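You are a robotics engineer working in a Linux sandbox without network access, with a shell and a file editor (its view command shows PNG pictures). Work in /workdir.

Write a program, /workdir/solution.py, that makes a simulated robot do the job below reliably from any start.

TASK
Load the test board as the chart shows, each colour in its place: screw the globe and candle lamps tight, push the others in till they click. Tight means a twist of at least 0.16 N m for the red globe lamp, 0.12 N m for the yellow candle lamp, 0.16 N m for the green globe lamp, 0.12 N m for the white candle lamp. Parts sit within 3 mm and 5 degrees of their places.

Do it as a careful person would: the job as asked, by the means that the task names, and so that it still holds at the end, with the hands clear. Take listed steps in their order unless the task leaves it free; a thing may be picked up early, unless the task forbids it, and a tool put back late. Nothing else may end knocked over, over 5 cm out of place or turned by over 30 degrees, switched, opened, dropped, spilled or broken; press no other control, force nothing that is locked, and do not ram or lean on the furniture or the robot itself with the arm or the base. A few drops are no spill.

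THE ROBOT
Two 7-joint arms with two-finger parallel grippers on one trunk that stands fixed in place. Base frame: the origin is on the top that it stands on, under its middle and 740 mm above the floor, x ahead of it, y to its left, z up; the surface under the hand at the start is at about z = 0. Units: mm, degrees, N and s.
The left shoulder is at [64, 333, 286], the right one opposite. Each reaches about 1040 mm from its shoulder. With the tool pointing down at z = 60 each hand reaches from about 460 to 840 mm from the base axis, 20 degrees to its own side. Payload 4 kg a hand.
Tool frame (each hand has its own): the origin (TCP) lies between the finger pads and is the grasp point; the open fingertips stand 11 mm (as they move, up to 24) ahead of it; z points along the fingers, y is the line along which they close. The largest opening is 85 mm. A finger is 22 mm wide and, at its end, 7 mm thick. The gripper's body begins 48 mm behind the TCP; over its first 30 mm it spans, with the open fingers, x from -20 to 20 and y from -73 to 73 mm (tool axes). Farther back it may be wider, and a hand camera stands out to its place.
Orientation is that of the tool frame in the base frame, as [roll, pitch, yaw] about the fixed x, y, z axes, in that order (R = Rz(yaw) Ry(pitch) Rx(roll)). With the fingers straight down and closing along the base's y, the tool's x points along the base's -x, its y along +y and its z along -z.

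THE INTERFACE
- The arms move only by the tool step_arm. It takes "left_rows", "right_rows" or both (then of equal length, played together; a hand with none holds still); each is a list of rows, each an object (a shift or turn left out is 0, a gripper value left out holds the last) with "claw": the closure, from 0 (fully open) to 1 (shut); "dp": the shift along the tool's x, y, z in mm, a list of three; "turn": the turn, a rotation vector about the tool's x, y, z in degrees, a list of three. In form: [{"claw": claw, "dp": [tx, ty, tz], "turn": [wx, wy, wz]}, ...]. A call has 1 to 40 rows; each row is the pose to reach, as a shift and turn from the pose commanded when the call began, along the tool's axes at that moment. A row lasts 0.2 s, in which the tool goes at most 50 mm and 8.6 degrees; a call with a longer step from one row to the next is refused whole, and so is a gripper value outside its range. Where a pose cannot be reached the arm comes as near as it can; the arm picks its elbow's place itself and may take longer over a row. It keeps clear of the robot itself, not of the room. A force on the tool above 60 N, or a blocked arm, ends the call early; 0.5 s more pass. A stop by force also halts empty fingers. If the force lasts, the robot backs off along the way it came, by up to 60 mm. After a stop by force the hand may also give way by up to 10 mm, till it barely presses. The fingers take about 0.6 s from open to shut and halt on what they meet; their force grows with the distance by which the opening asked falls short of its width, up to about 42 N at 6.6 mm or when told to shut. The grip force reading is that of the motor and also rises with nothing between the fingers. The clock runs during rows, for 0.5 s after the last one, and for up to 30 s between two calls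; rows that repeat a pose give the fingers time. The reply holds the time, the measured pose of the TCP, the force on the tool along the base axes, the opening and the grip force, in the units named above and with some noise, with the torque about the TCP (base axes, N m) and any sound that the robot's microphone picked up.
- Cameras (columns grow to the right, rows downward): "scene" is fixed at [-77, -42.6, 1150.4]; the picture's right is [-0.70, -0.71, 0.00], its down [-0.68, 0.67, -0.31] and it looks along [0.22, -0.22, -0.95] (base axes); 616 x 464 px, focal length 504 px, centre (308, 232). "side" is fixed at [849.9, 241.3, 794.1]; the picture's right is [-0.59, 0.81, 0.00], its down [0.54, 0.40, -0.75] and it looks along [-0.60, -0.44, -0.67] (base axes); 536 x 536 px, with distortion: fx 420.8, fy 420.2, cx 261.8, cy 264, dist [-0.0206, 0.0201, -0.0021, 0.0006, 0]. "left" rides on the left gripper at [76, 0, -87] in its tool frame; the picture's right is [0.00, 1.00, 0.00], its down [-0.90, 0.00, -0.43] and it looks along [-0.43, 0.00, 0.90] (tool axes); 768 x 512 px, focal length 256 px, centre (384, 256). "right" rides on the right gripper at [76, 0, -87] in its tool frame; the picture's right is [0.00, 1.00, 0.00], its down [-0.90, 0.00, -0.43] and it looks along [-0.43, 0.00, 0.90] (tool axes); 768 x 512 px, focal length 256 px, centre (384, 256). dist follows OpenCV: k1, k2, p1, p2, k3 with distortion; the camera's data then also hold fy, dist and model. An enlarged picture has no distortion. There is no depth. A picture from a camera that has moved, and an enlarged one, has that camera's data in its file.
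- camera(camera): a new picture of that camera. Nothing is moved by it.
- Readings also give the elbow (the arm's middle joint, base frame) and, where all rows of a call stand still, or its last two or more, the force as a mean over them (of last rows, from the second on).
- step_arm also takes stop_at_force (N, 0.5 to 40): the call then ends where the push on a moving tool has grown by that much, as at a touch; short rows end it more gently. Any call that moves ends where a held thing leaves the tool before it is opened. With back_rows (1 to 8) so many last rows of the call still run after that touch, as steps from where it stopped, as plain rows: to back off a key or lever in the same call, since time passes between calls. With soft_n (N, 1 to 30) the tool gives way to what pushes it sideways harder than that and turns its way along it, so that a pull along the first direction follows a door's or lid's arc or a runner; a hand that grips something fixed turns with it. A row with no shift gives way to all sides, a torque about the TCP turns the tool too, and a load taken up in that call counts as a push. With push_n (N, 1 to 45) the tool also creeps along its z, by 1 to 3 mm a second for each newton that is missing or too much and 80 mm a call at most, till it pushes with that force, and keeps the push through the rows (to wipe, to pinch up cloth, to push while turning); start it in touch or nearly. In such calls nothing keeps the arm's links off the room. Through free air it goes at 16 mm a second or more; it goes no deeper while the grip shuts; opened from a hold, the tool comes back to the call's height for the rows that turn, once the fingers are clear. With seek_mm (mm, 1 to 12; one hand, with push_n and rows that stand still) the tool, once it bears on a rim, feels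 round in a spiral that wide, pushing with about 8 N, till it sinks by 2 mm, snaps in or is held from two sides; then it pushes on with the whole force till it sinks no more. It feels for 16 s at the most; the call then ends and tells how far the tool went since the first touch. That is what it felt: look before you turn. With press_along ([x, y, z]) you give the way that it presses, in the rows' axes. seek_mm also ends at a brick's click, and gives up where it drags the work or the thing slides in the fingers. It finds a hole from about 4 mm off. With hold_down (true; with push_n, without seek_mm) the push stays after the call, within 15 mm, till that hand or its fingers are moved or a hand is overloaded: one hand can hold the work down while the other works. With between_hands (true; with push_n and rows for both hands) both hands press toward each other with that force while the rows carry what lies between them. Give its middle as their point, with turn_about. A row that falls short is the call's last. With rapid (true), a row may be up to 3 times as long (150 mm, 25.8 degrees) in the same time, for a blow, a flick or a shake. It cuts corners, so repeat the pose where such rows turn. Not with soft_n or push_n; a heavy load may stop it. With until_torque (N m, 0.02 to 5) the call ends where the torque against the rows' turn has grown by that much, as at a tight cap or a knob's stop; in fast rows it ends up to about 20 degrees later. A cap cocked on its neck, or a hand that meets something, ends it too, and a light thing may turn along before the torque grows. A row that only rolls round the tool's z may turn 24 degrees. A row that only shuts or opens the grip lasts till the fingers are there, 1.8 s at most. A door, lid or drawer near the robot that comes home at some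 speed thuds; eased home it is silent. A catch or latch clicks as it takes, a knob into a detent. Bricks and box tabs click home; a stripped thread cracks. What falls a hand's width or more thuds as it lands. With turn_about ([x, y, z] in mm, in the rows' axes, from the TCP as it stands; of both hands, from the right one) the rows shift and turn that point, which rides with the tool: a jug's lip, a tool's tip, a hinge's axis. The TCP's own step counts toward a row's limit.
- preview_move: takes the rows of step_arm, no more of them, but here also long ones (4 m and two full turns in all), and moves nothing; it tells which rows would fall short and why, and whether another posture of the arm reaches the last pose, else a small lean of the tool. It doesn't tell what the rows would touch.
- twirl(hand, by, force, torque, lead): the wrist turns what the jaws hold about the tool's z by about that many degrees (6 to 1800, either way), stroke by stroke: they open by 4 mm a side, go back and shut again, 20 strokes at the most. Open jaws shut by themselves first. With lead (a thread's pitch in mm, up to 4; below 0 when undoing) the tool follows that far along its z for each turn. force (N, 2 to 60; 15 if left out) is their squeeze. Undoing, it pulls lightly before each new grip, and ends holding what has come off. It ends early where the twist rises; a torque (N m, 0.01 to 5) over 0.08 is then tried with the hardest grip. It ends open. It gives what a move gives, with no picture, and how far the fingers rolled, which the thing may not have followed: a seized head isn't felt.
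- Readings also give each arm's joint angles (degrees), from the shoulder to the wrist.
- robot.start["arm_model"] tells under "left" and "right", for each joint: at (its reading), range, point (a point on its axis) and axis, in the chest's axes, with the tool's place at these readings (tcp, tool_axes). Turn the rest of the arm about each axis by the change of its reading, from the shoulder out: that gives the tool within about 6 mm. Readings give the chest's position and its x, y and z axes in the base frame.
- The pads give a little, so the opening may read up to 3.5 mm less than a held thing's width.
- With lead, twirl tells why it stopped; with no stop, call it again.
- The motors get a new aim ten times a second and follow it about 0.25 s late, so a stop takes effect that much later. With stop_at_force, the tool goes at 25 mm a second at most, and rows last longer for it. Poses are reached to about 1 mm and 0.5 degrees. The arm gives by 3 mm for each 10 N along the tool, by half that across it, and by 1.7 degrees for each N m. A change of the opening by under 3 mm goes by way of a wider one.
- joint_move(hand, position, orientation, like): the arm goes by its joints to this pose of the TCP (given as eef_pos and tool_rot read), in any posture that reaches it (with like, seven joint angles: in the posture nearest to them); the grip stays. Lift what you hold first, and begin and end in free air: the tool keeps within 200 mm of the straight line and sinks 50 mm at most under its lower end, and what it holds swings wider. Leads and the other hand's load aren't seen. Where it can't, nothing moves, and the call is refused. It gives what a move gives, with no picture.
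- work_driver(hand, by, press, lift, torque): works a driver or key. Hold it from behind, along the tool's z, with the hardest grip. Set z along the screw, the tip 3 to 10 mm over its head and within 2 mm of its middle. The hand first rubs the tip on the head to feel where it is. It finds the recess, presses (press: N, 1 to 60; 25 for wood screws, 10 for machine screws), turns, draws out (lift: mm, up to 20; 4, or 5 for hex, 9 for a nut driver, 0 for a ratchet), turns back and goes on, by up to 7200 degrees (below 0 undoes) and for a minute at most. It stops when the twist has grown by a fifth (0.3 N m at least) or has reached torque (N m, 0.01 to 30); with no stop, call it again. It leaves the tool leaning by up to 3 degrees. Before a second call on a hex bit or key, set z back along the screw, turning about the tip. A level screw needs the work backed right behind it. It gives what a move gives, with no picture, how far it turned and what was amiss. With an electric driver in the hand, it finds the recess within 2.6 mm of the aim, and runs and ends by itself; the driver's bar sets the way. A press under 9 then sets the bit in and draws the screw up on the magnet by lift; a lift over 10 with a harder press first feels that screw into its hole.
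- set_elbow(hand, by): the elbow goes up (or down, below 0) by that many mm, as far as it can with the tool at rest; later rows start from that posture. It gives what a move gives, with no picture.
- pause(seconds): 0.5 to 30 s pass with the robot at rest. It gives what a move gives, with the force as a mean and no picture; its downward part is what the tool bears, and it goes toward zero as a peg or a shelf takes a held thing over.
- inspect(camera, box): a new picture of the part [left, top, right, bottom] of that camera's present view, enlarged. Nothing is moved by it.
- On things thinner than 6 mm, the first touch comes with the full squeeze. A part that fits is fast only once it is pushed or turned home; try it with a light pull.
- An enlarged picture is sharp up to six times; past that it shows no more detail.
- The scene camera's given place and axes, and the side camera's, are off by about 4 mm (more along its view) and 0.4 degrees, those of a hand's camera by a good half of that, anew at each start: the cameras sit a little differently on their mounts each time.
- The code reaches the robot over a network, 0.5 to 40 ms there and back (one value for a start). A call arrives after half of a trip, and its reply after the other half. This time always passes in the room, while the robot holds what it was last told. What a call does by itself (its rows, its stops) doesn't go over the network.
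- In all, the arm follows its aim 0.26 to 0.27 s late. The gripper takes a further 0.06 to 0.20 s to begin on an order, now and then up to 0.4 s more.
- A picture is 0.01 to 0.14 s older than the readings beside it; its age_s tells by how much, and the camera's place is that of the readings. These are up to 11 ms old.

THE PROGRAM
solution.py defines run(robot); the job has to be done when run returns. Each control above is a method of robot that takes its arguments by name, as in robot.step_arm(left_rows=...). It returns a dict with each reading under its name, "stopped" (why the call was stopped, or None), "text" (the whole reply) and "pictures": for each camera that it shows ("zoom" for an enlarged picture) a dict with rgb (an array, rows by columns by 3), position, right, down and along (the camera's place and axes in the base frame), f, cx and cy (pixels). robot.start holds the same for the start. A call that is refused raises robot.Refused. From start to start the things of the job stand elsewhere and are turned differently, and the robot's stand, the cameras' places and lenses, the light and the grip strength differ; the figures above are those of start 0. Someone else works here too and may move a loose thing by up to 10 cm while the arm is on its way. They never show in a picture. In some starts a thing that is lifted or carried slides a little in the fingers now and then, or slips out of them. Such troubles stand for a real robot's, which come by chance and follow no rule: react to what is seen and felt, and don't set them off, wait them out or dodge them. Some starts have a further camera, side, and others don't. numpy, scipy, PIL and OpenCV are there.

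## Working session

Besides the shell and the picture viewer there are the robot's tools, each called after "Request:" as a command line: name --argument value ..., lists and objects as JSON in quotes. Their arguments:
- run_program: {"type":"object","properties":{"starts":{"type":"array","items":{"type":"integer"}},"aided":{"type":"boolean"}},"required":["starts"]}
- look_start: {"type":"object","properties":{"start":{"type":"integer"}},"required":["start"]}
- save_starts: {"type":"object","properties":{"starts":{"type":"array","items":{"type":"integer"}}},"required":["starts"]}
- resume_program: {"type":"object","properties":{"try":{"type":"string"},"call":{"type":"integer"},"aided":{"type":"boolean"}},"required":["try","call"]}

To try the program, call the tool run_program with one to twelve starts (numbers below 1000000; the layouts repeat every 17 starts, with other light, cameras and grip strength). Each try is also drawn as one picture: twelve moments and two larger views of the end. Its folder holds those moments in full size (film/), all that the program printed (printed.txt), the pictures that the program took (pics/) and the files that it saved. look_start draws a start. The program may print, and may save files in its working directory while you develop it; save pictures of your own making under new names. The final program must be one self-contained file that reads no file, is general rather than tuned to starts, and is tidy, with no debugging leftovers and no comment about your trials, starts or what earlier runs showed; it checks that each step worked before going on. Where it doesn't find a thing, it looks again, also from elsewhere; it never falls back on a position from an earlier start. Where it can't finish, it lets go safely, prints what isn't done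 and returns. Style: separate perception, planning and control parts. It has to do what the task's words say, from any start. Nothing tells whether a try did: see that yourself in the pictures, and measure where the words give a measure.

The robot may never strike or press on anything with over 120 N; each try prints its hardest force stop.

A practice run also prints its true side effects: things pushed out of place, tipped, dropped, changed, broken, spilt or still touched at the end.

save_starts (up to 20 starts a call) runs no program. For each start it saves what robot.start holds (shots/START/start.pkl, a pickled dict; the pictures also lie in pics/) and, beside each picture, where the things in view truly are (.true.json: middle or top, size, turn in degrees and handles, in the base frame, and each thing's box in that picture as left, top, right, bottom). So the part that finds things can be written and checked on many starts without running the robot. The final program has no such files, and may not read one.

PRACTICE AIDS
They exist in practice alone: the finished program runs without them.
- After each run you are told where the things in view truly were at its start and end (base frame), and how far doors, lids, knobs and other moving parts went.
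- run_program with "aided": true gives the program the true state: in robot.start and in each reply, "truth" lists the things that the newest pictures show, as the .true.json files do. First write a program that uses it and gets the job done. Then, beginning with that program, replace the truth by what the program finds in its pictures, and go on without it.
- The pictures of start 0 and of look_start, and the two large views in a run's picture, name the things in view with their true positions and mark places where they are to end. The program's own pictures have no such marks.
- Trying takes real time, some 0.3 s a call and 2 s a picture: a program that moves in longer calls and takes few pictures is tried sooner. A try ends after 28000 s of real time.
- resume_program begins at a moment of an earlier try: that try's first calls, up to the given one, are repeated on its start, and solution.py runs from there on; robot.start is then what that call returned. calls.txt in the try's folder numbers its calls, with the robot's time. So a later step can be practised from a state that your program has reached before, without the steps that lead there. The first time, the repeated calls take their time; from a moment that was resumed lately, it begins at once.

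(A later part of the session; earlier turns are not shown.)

View /workdir/v/a.png

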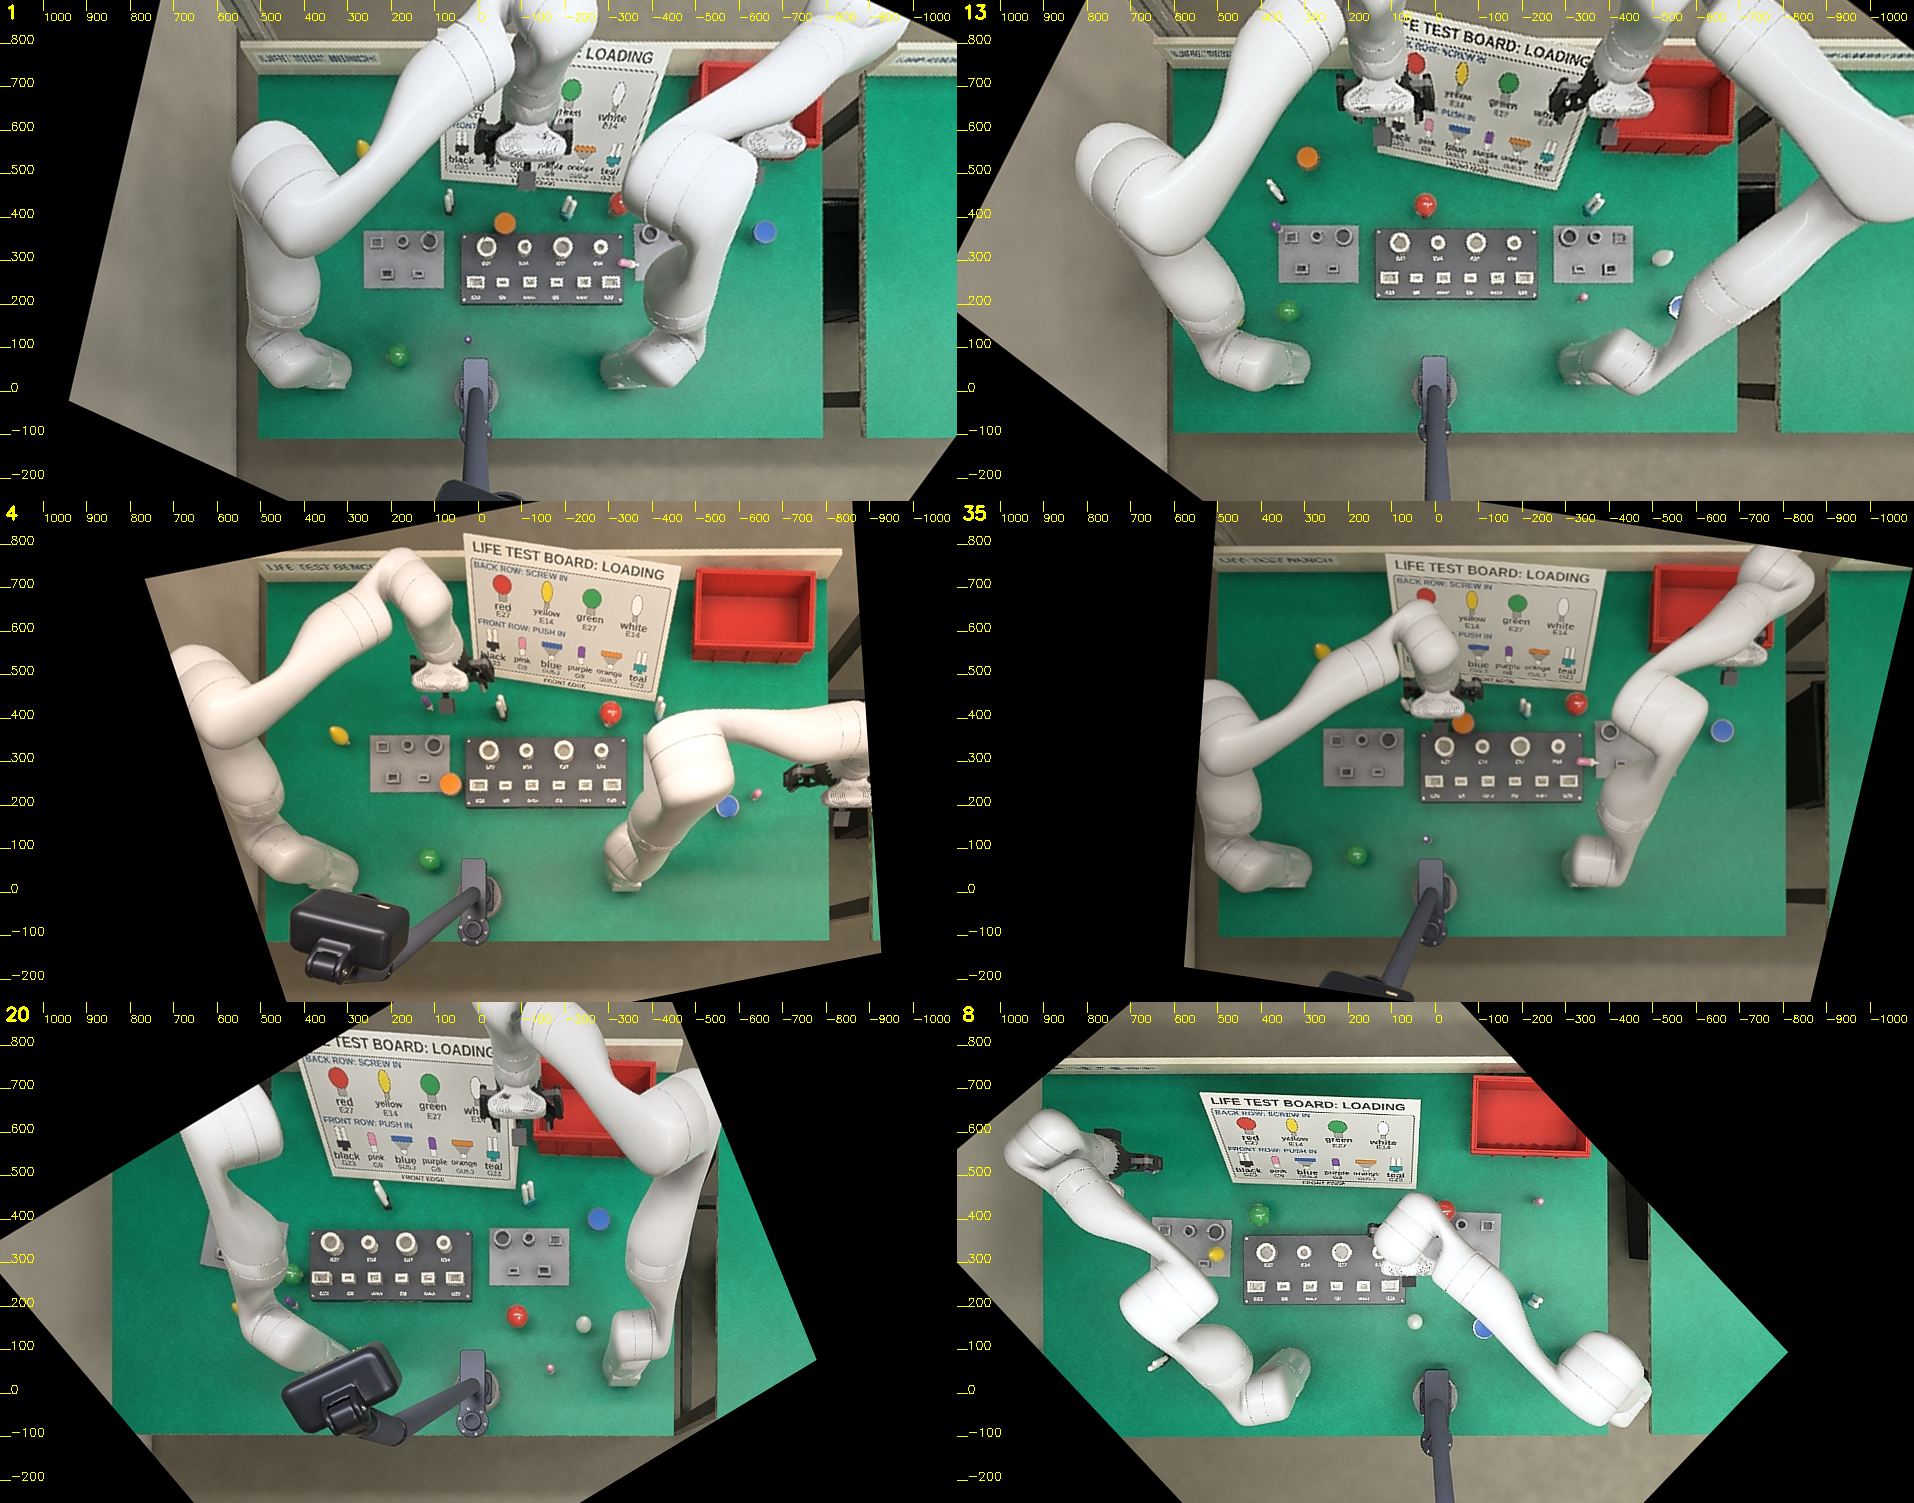

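View /workdir/v/b.png

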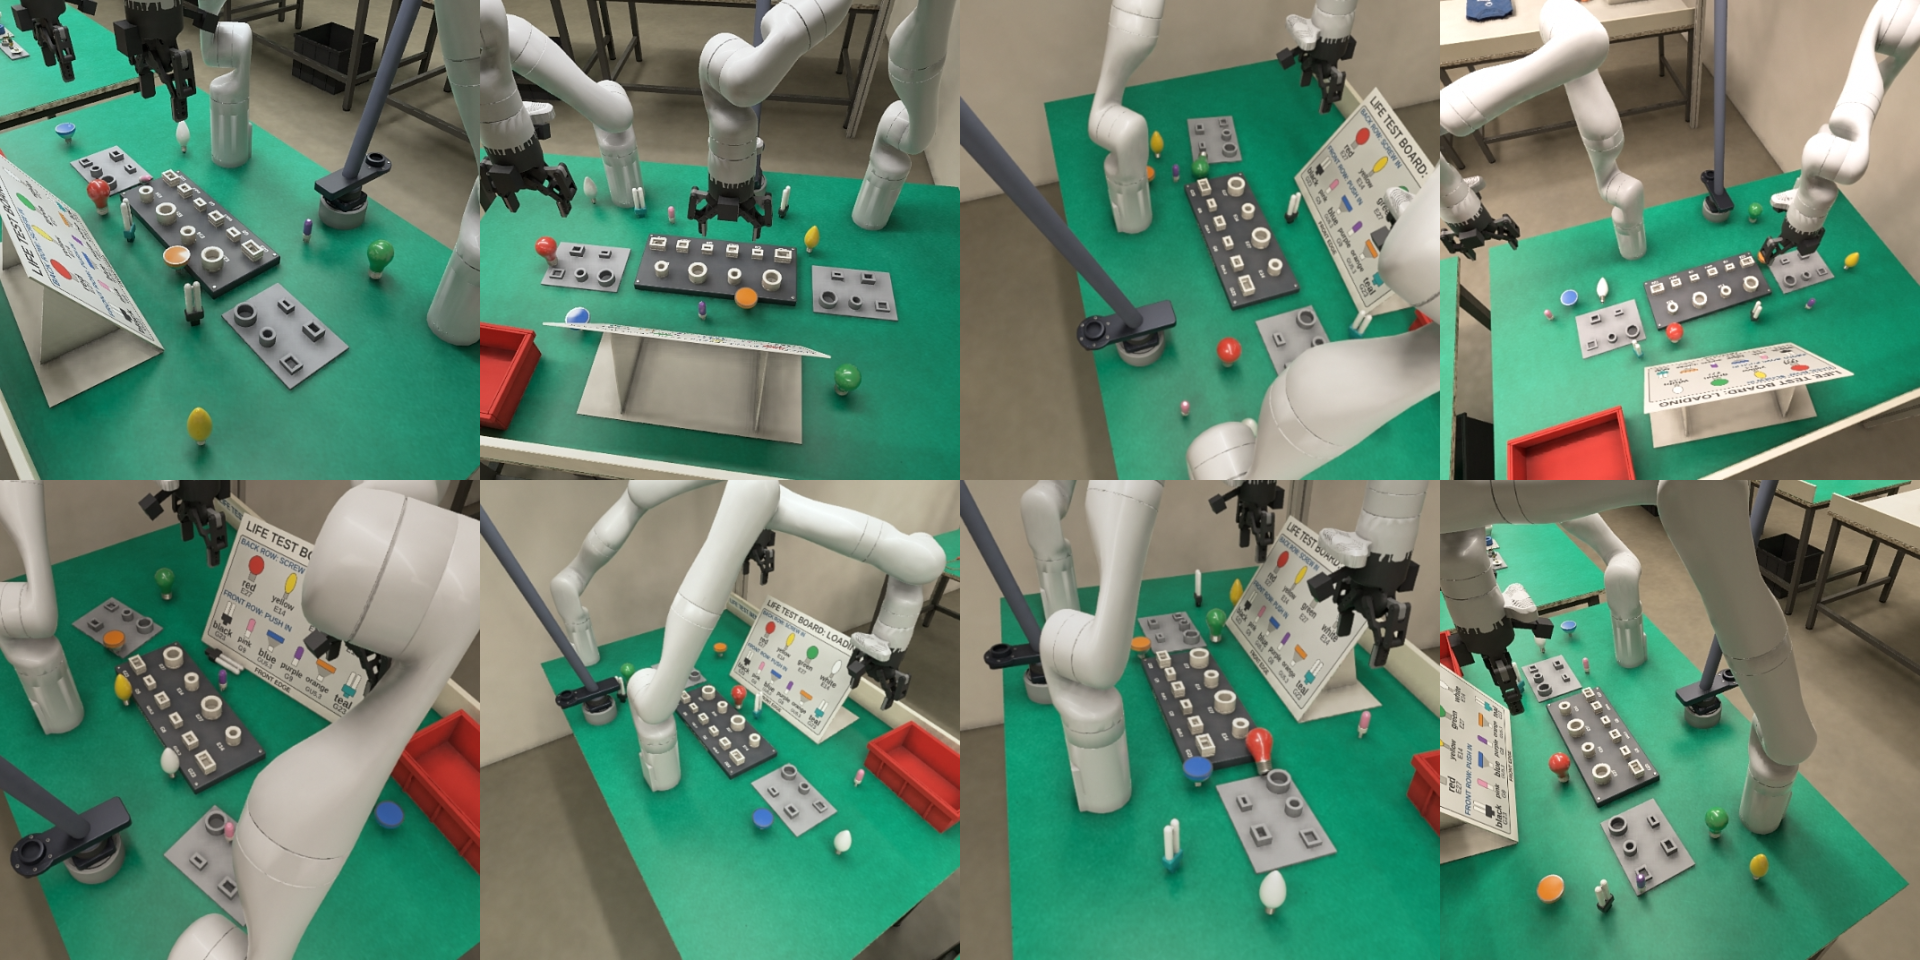

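```bash
cd /workdir; ls; cat dev/xlib.py; cat dev/vw.py; cat dev/pp.sh; ls runs
```

```text
dev
mont.py
mont2.py
pics
runs
shots
solution.py
start0
tools_ls.py
v
import numpy as np, pickle, time, os
from scipy.spatial.transform import Rotation as Rot
def rpy(a): return Rot.from_euler('xyz',a,degrees=True).as_matrix()
DOWN=rpy([180,0,180])
def Rz(a): return Rot.from_euler('z',a,degrees=True).as_matrix()
def Ry(a): return Rot.from_euler('y',a,degrees=True).as_matrix()
def Rx(a): return Rot.from_euler('x',a,degrees=True).as_matrix()
class X:
    def __init__(s,robot):
        s.r=robot; s.last=dict(robot.start); s.log=[]
    def pose(s,h): return np.array(s.last[h+'_eef_pos'],float), rpy(s.last[h+'_tool_rot'])
    def call(s,name,**k):
        t=time.time(); o=getattr(s.r,name)(**k); s.last.update(o); s.o=o; s.dt=time.time()-t
        return o
    def rows(s,h,p,R,v=40,w=8,claw=None):
        p0,R0=s.pose(h); dp=R0.T@(np.array(p,float)-p0); rv=Rot.from_matrix(R0.T@R).as_rotvec(degrees=True)
        n=int(max(1,np.ceil(np.linalg.norm(dp)/v),np.ceil(np.linalg.norm(rv)/w)))
        rows=[dict(dp=list(dp*i/n),turn=list(rv*i/n)) for i in range(1,n+1)]
        if claw is not None:
            for r in rows: r['claw']=claw
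        return rows
    def go(s,h,p,R=None,v=40,w=8,claw=None,**k):
        if R is None: R=s.pose(h)[1]
        o=s.call('step_arm',**{h+'_rows':s.rows(h,p,R,v,w,claw)},**k)
        q,Q=s.pose(h)
        print('go',h,np.round(p,1),'err',np.round(q-p,1),round(np.degrees(Rot.from_matrix(R.T@Q).magnitude()),2),o['stopped'],'t',o['t'],'J',o[h+'_joint angles'],'F',o[h+'_contact_force'],'pics',list(o.get('pictures',{})),round(s.dt,2))
        return o
    def pic(s,cam,box=None,tag=''):
        o=s.call('camera',camera=cam) if box is None else s.call('inspect',camera=cam,box=box)
        p=list(o['pictures'].values())[0]
        s.log.append(dict(tag=tag,cam=cam,box=box,pic=p,state={k:v for k,v in s.last.items() if k not in('pictures','arm_model')}))
        return p
    def save(s,name='log.pkl'): pickle.dump(s.log,open(name,'wb'))
def proj(p,X):
    d=np.atleast_2d(X)-p['position']; z=d@p['along']
    return np.c_[p['cx']+p['f']*(d@p['right'])/z,p['cy']+p['f']*(d@p['down'])/z]
def zoom(x,h,P,k,tag):
    pos,R=x.pose(h)
    cam=dict(position=pos+R@[76,0,-87],right=R@[0,1,0],down=R@[-.9026,0,-.4304],along=R@[-.4304,0,.9026],f=256,cx=384,cy=256)
    u,v=proj(cam,np.array(P,float))[0]; w=384/k; hh=256/k
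    u=np.clip(u,w,768-w); v=np.clip(v,hh,512-hh)
    return x.pic(h,[int(u-w),int(v-hh),int(u+w),int(v+hh)],tag)
def show(x,h,tag=''):
    o=x.last
    print(tag,'t',o['t'],'p',o[h+'_eef_pos'],o[h+'_tool_rot'],'w',o[h+'_width'],'g',o[h+'_grasp_force'],'F',o[h+'_contact_force'],'T',o[h+'_torque'],'stop',x.o['stopped'],{k:v for k,v in x.o.items() if not k.startswith(('left_','right_','chest','truth','pictures','text','left joints','right joints')) and k not in('t','stopped')},round(x.dt,1))
def claw(x,h,c,n=1): 
    x.call('step_arm',**{h+'_rows':[dict(claw=c)]*n}); show(x,h,'claw%.2f'%c)
def touch(x,h,dz,f=3,v=2,tag='touch',**k):
    p,R=x.pose(h); x.call('step_arm',**{h+'_rows':x.rows(h,p+[0,0,-dz],R,v=v)},stop_at_force=f,**k); show(x,h,tag)
def fine(x,h,p,R):
    x.go(h,p,R); x.call('pause',seconds=.5)
    if np.linalg.norm(x.pose(h)[0]-p)>.4: x.go(h,p,R)
def tr(x,n):
    x.pic('scene'); t=[t for t in x.last['truth'] if t['name'].startswith(n)]; print('TRUTH',[(a['centre'],a['yaw'],a['tilt'],a['foot_top_z']) for a in t])
import pickle,numpy as np,cv2,sys
def sheet(ims,fn,cols=3,w=None,labels=None):
    out=[]
    for i,im in enumerate(ims):
        im=np.ascontiguousarray(im)
        if im.ndim==2: im=cv2.cvtColor(im,cv2.COLOR_GRAY2RGB)
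        if w: im=cv2.resize(im,(w,int(w*im.shape[0]/im.shape[1])),interpolation=cv2.INTER_AREA)
        else: im=im.copy()
        if labels: cv2.putText(im,str(labels[i]),(5,18),0,0.6,(255,255,0),2)
        out.append(im)
    H=max(i.shape[0] for i in out);W=max(i.shape[1] for i in out)
    out=[np.pad(i,((0,H-i.shape[0]),(0,W-i.shape[1]),(0,0))) for i in out]
    while len(out)%cols: out.append(out[0]*0)
    cv2.imwrite(fn,np.vstack([np.hstack(out[i:i+cols]) for i in range(0,len(out),cols)])[:,:,::-1])
#!/bin/bash
sed 's/the force on the tool changed by as much as was asked; the commanded pose now lies on the row.s line, as far along as the tool got/TOUCH/g; s/stopped in row/row/g; s/ (left hand)//g; s/ (right hand)//g' $1
002_start0
004_start0
005_start0
006_start0
007_start0
```

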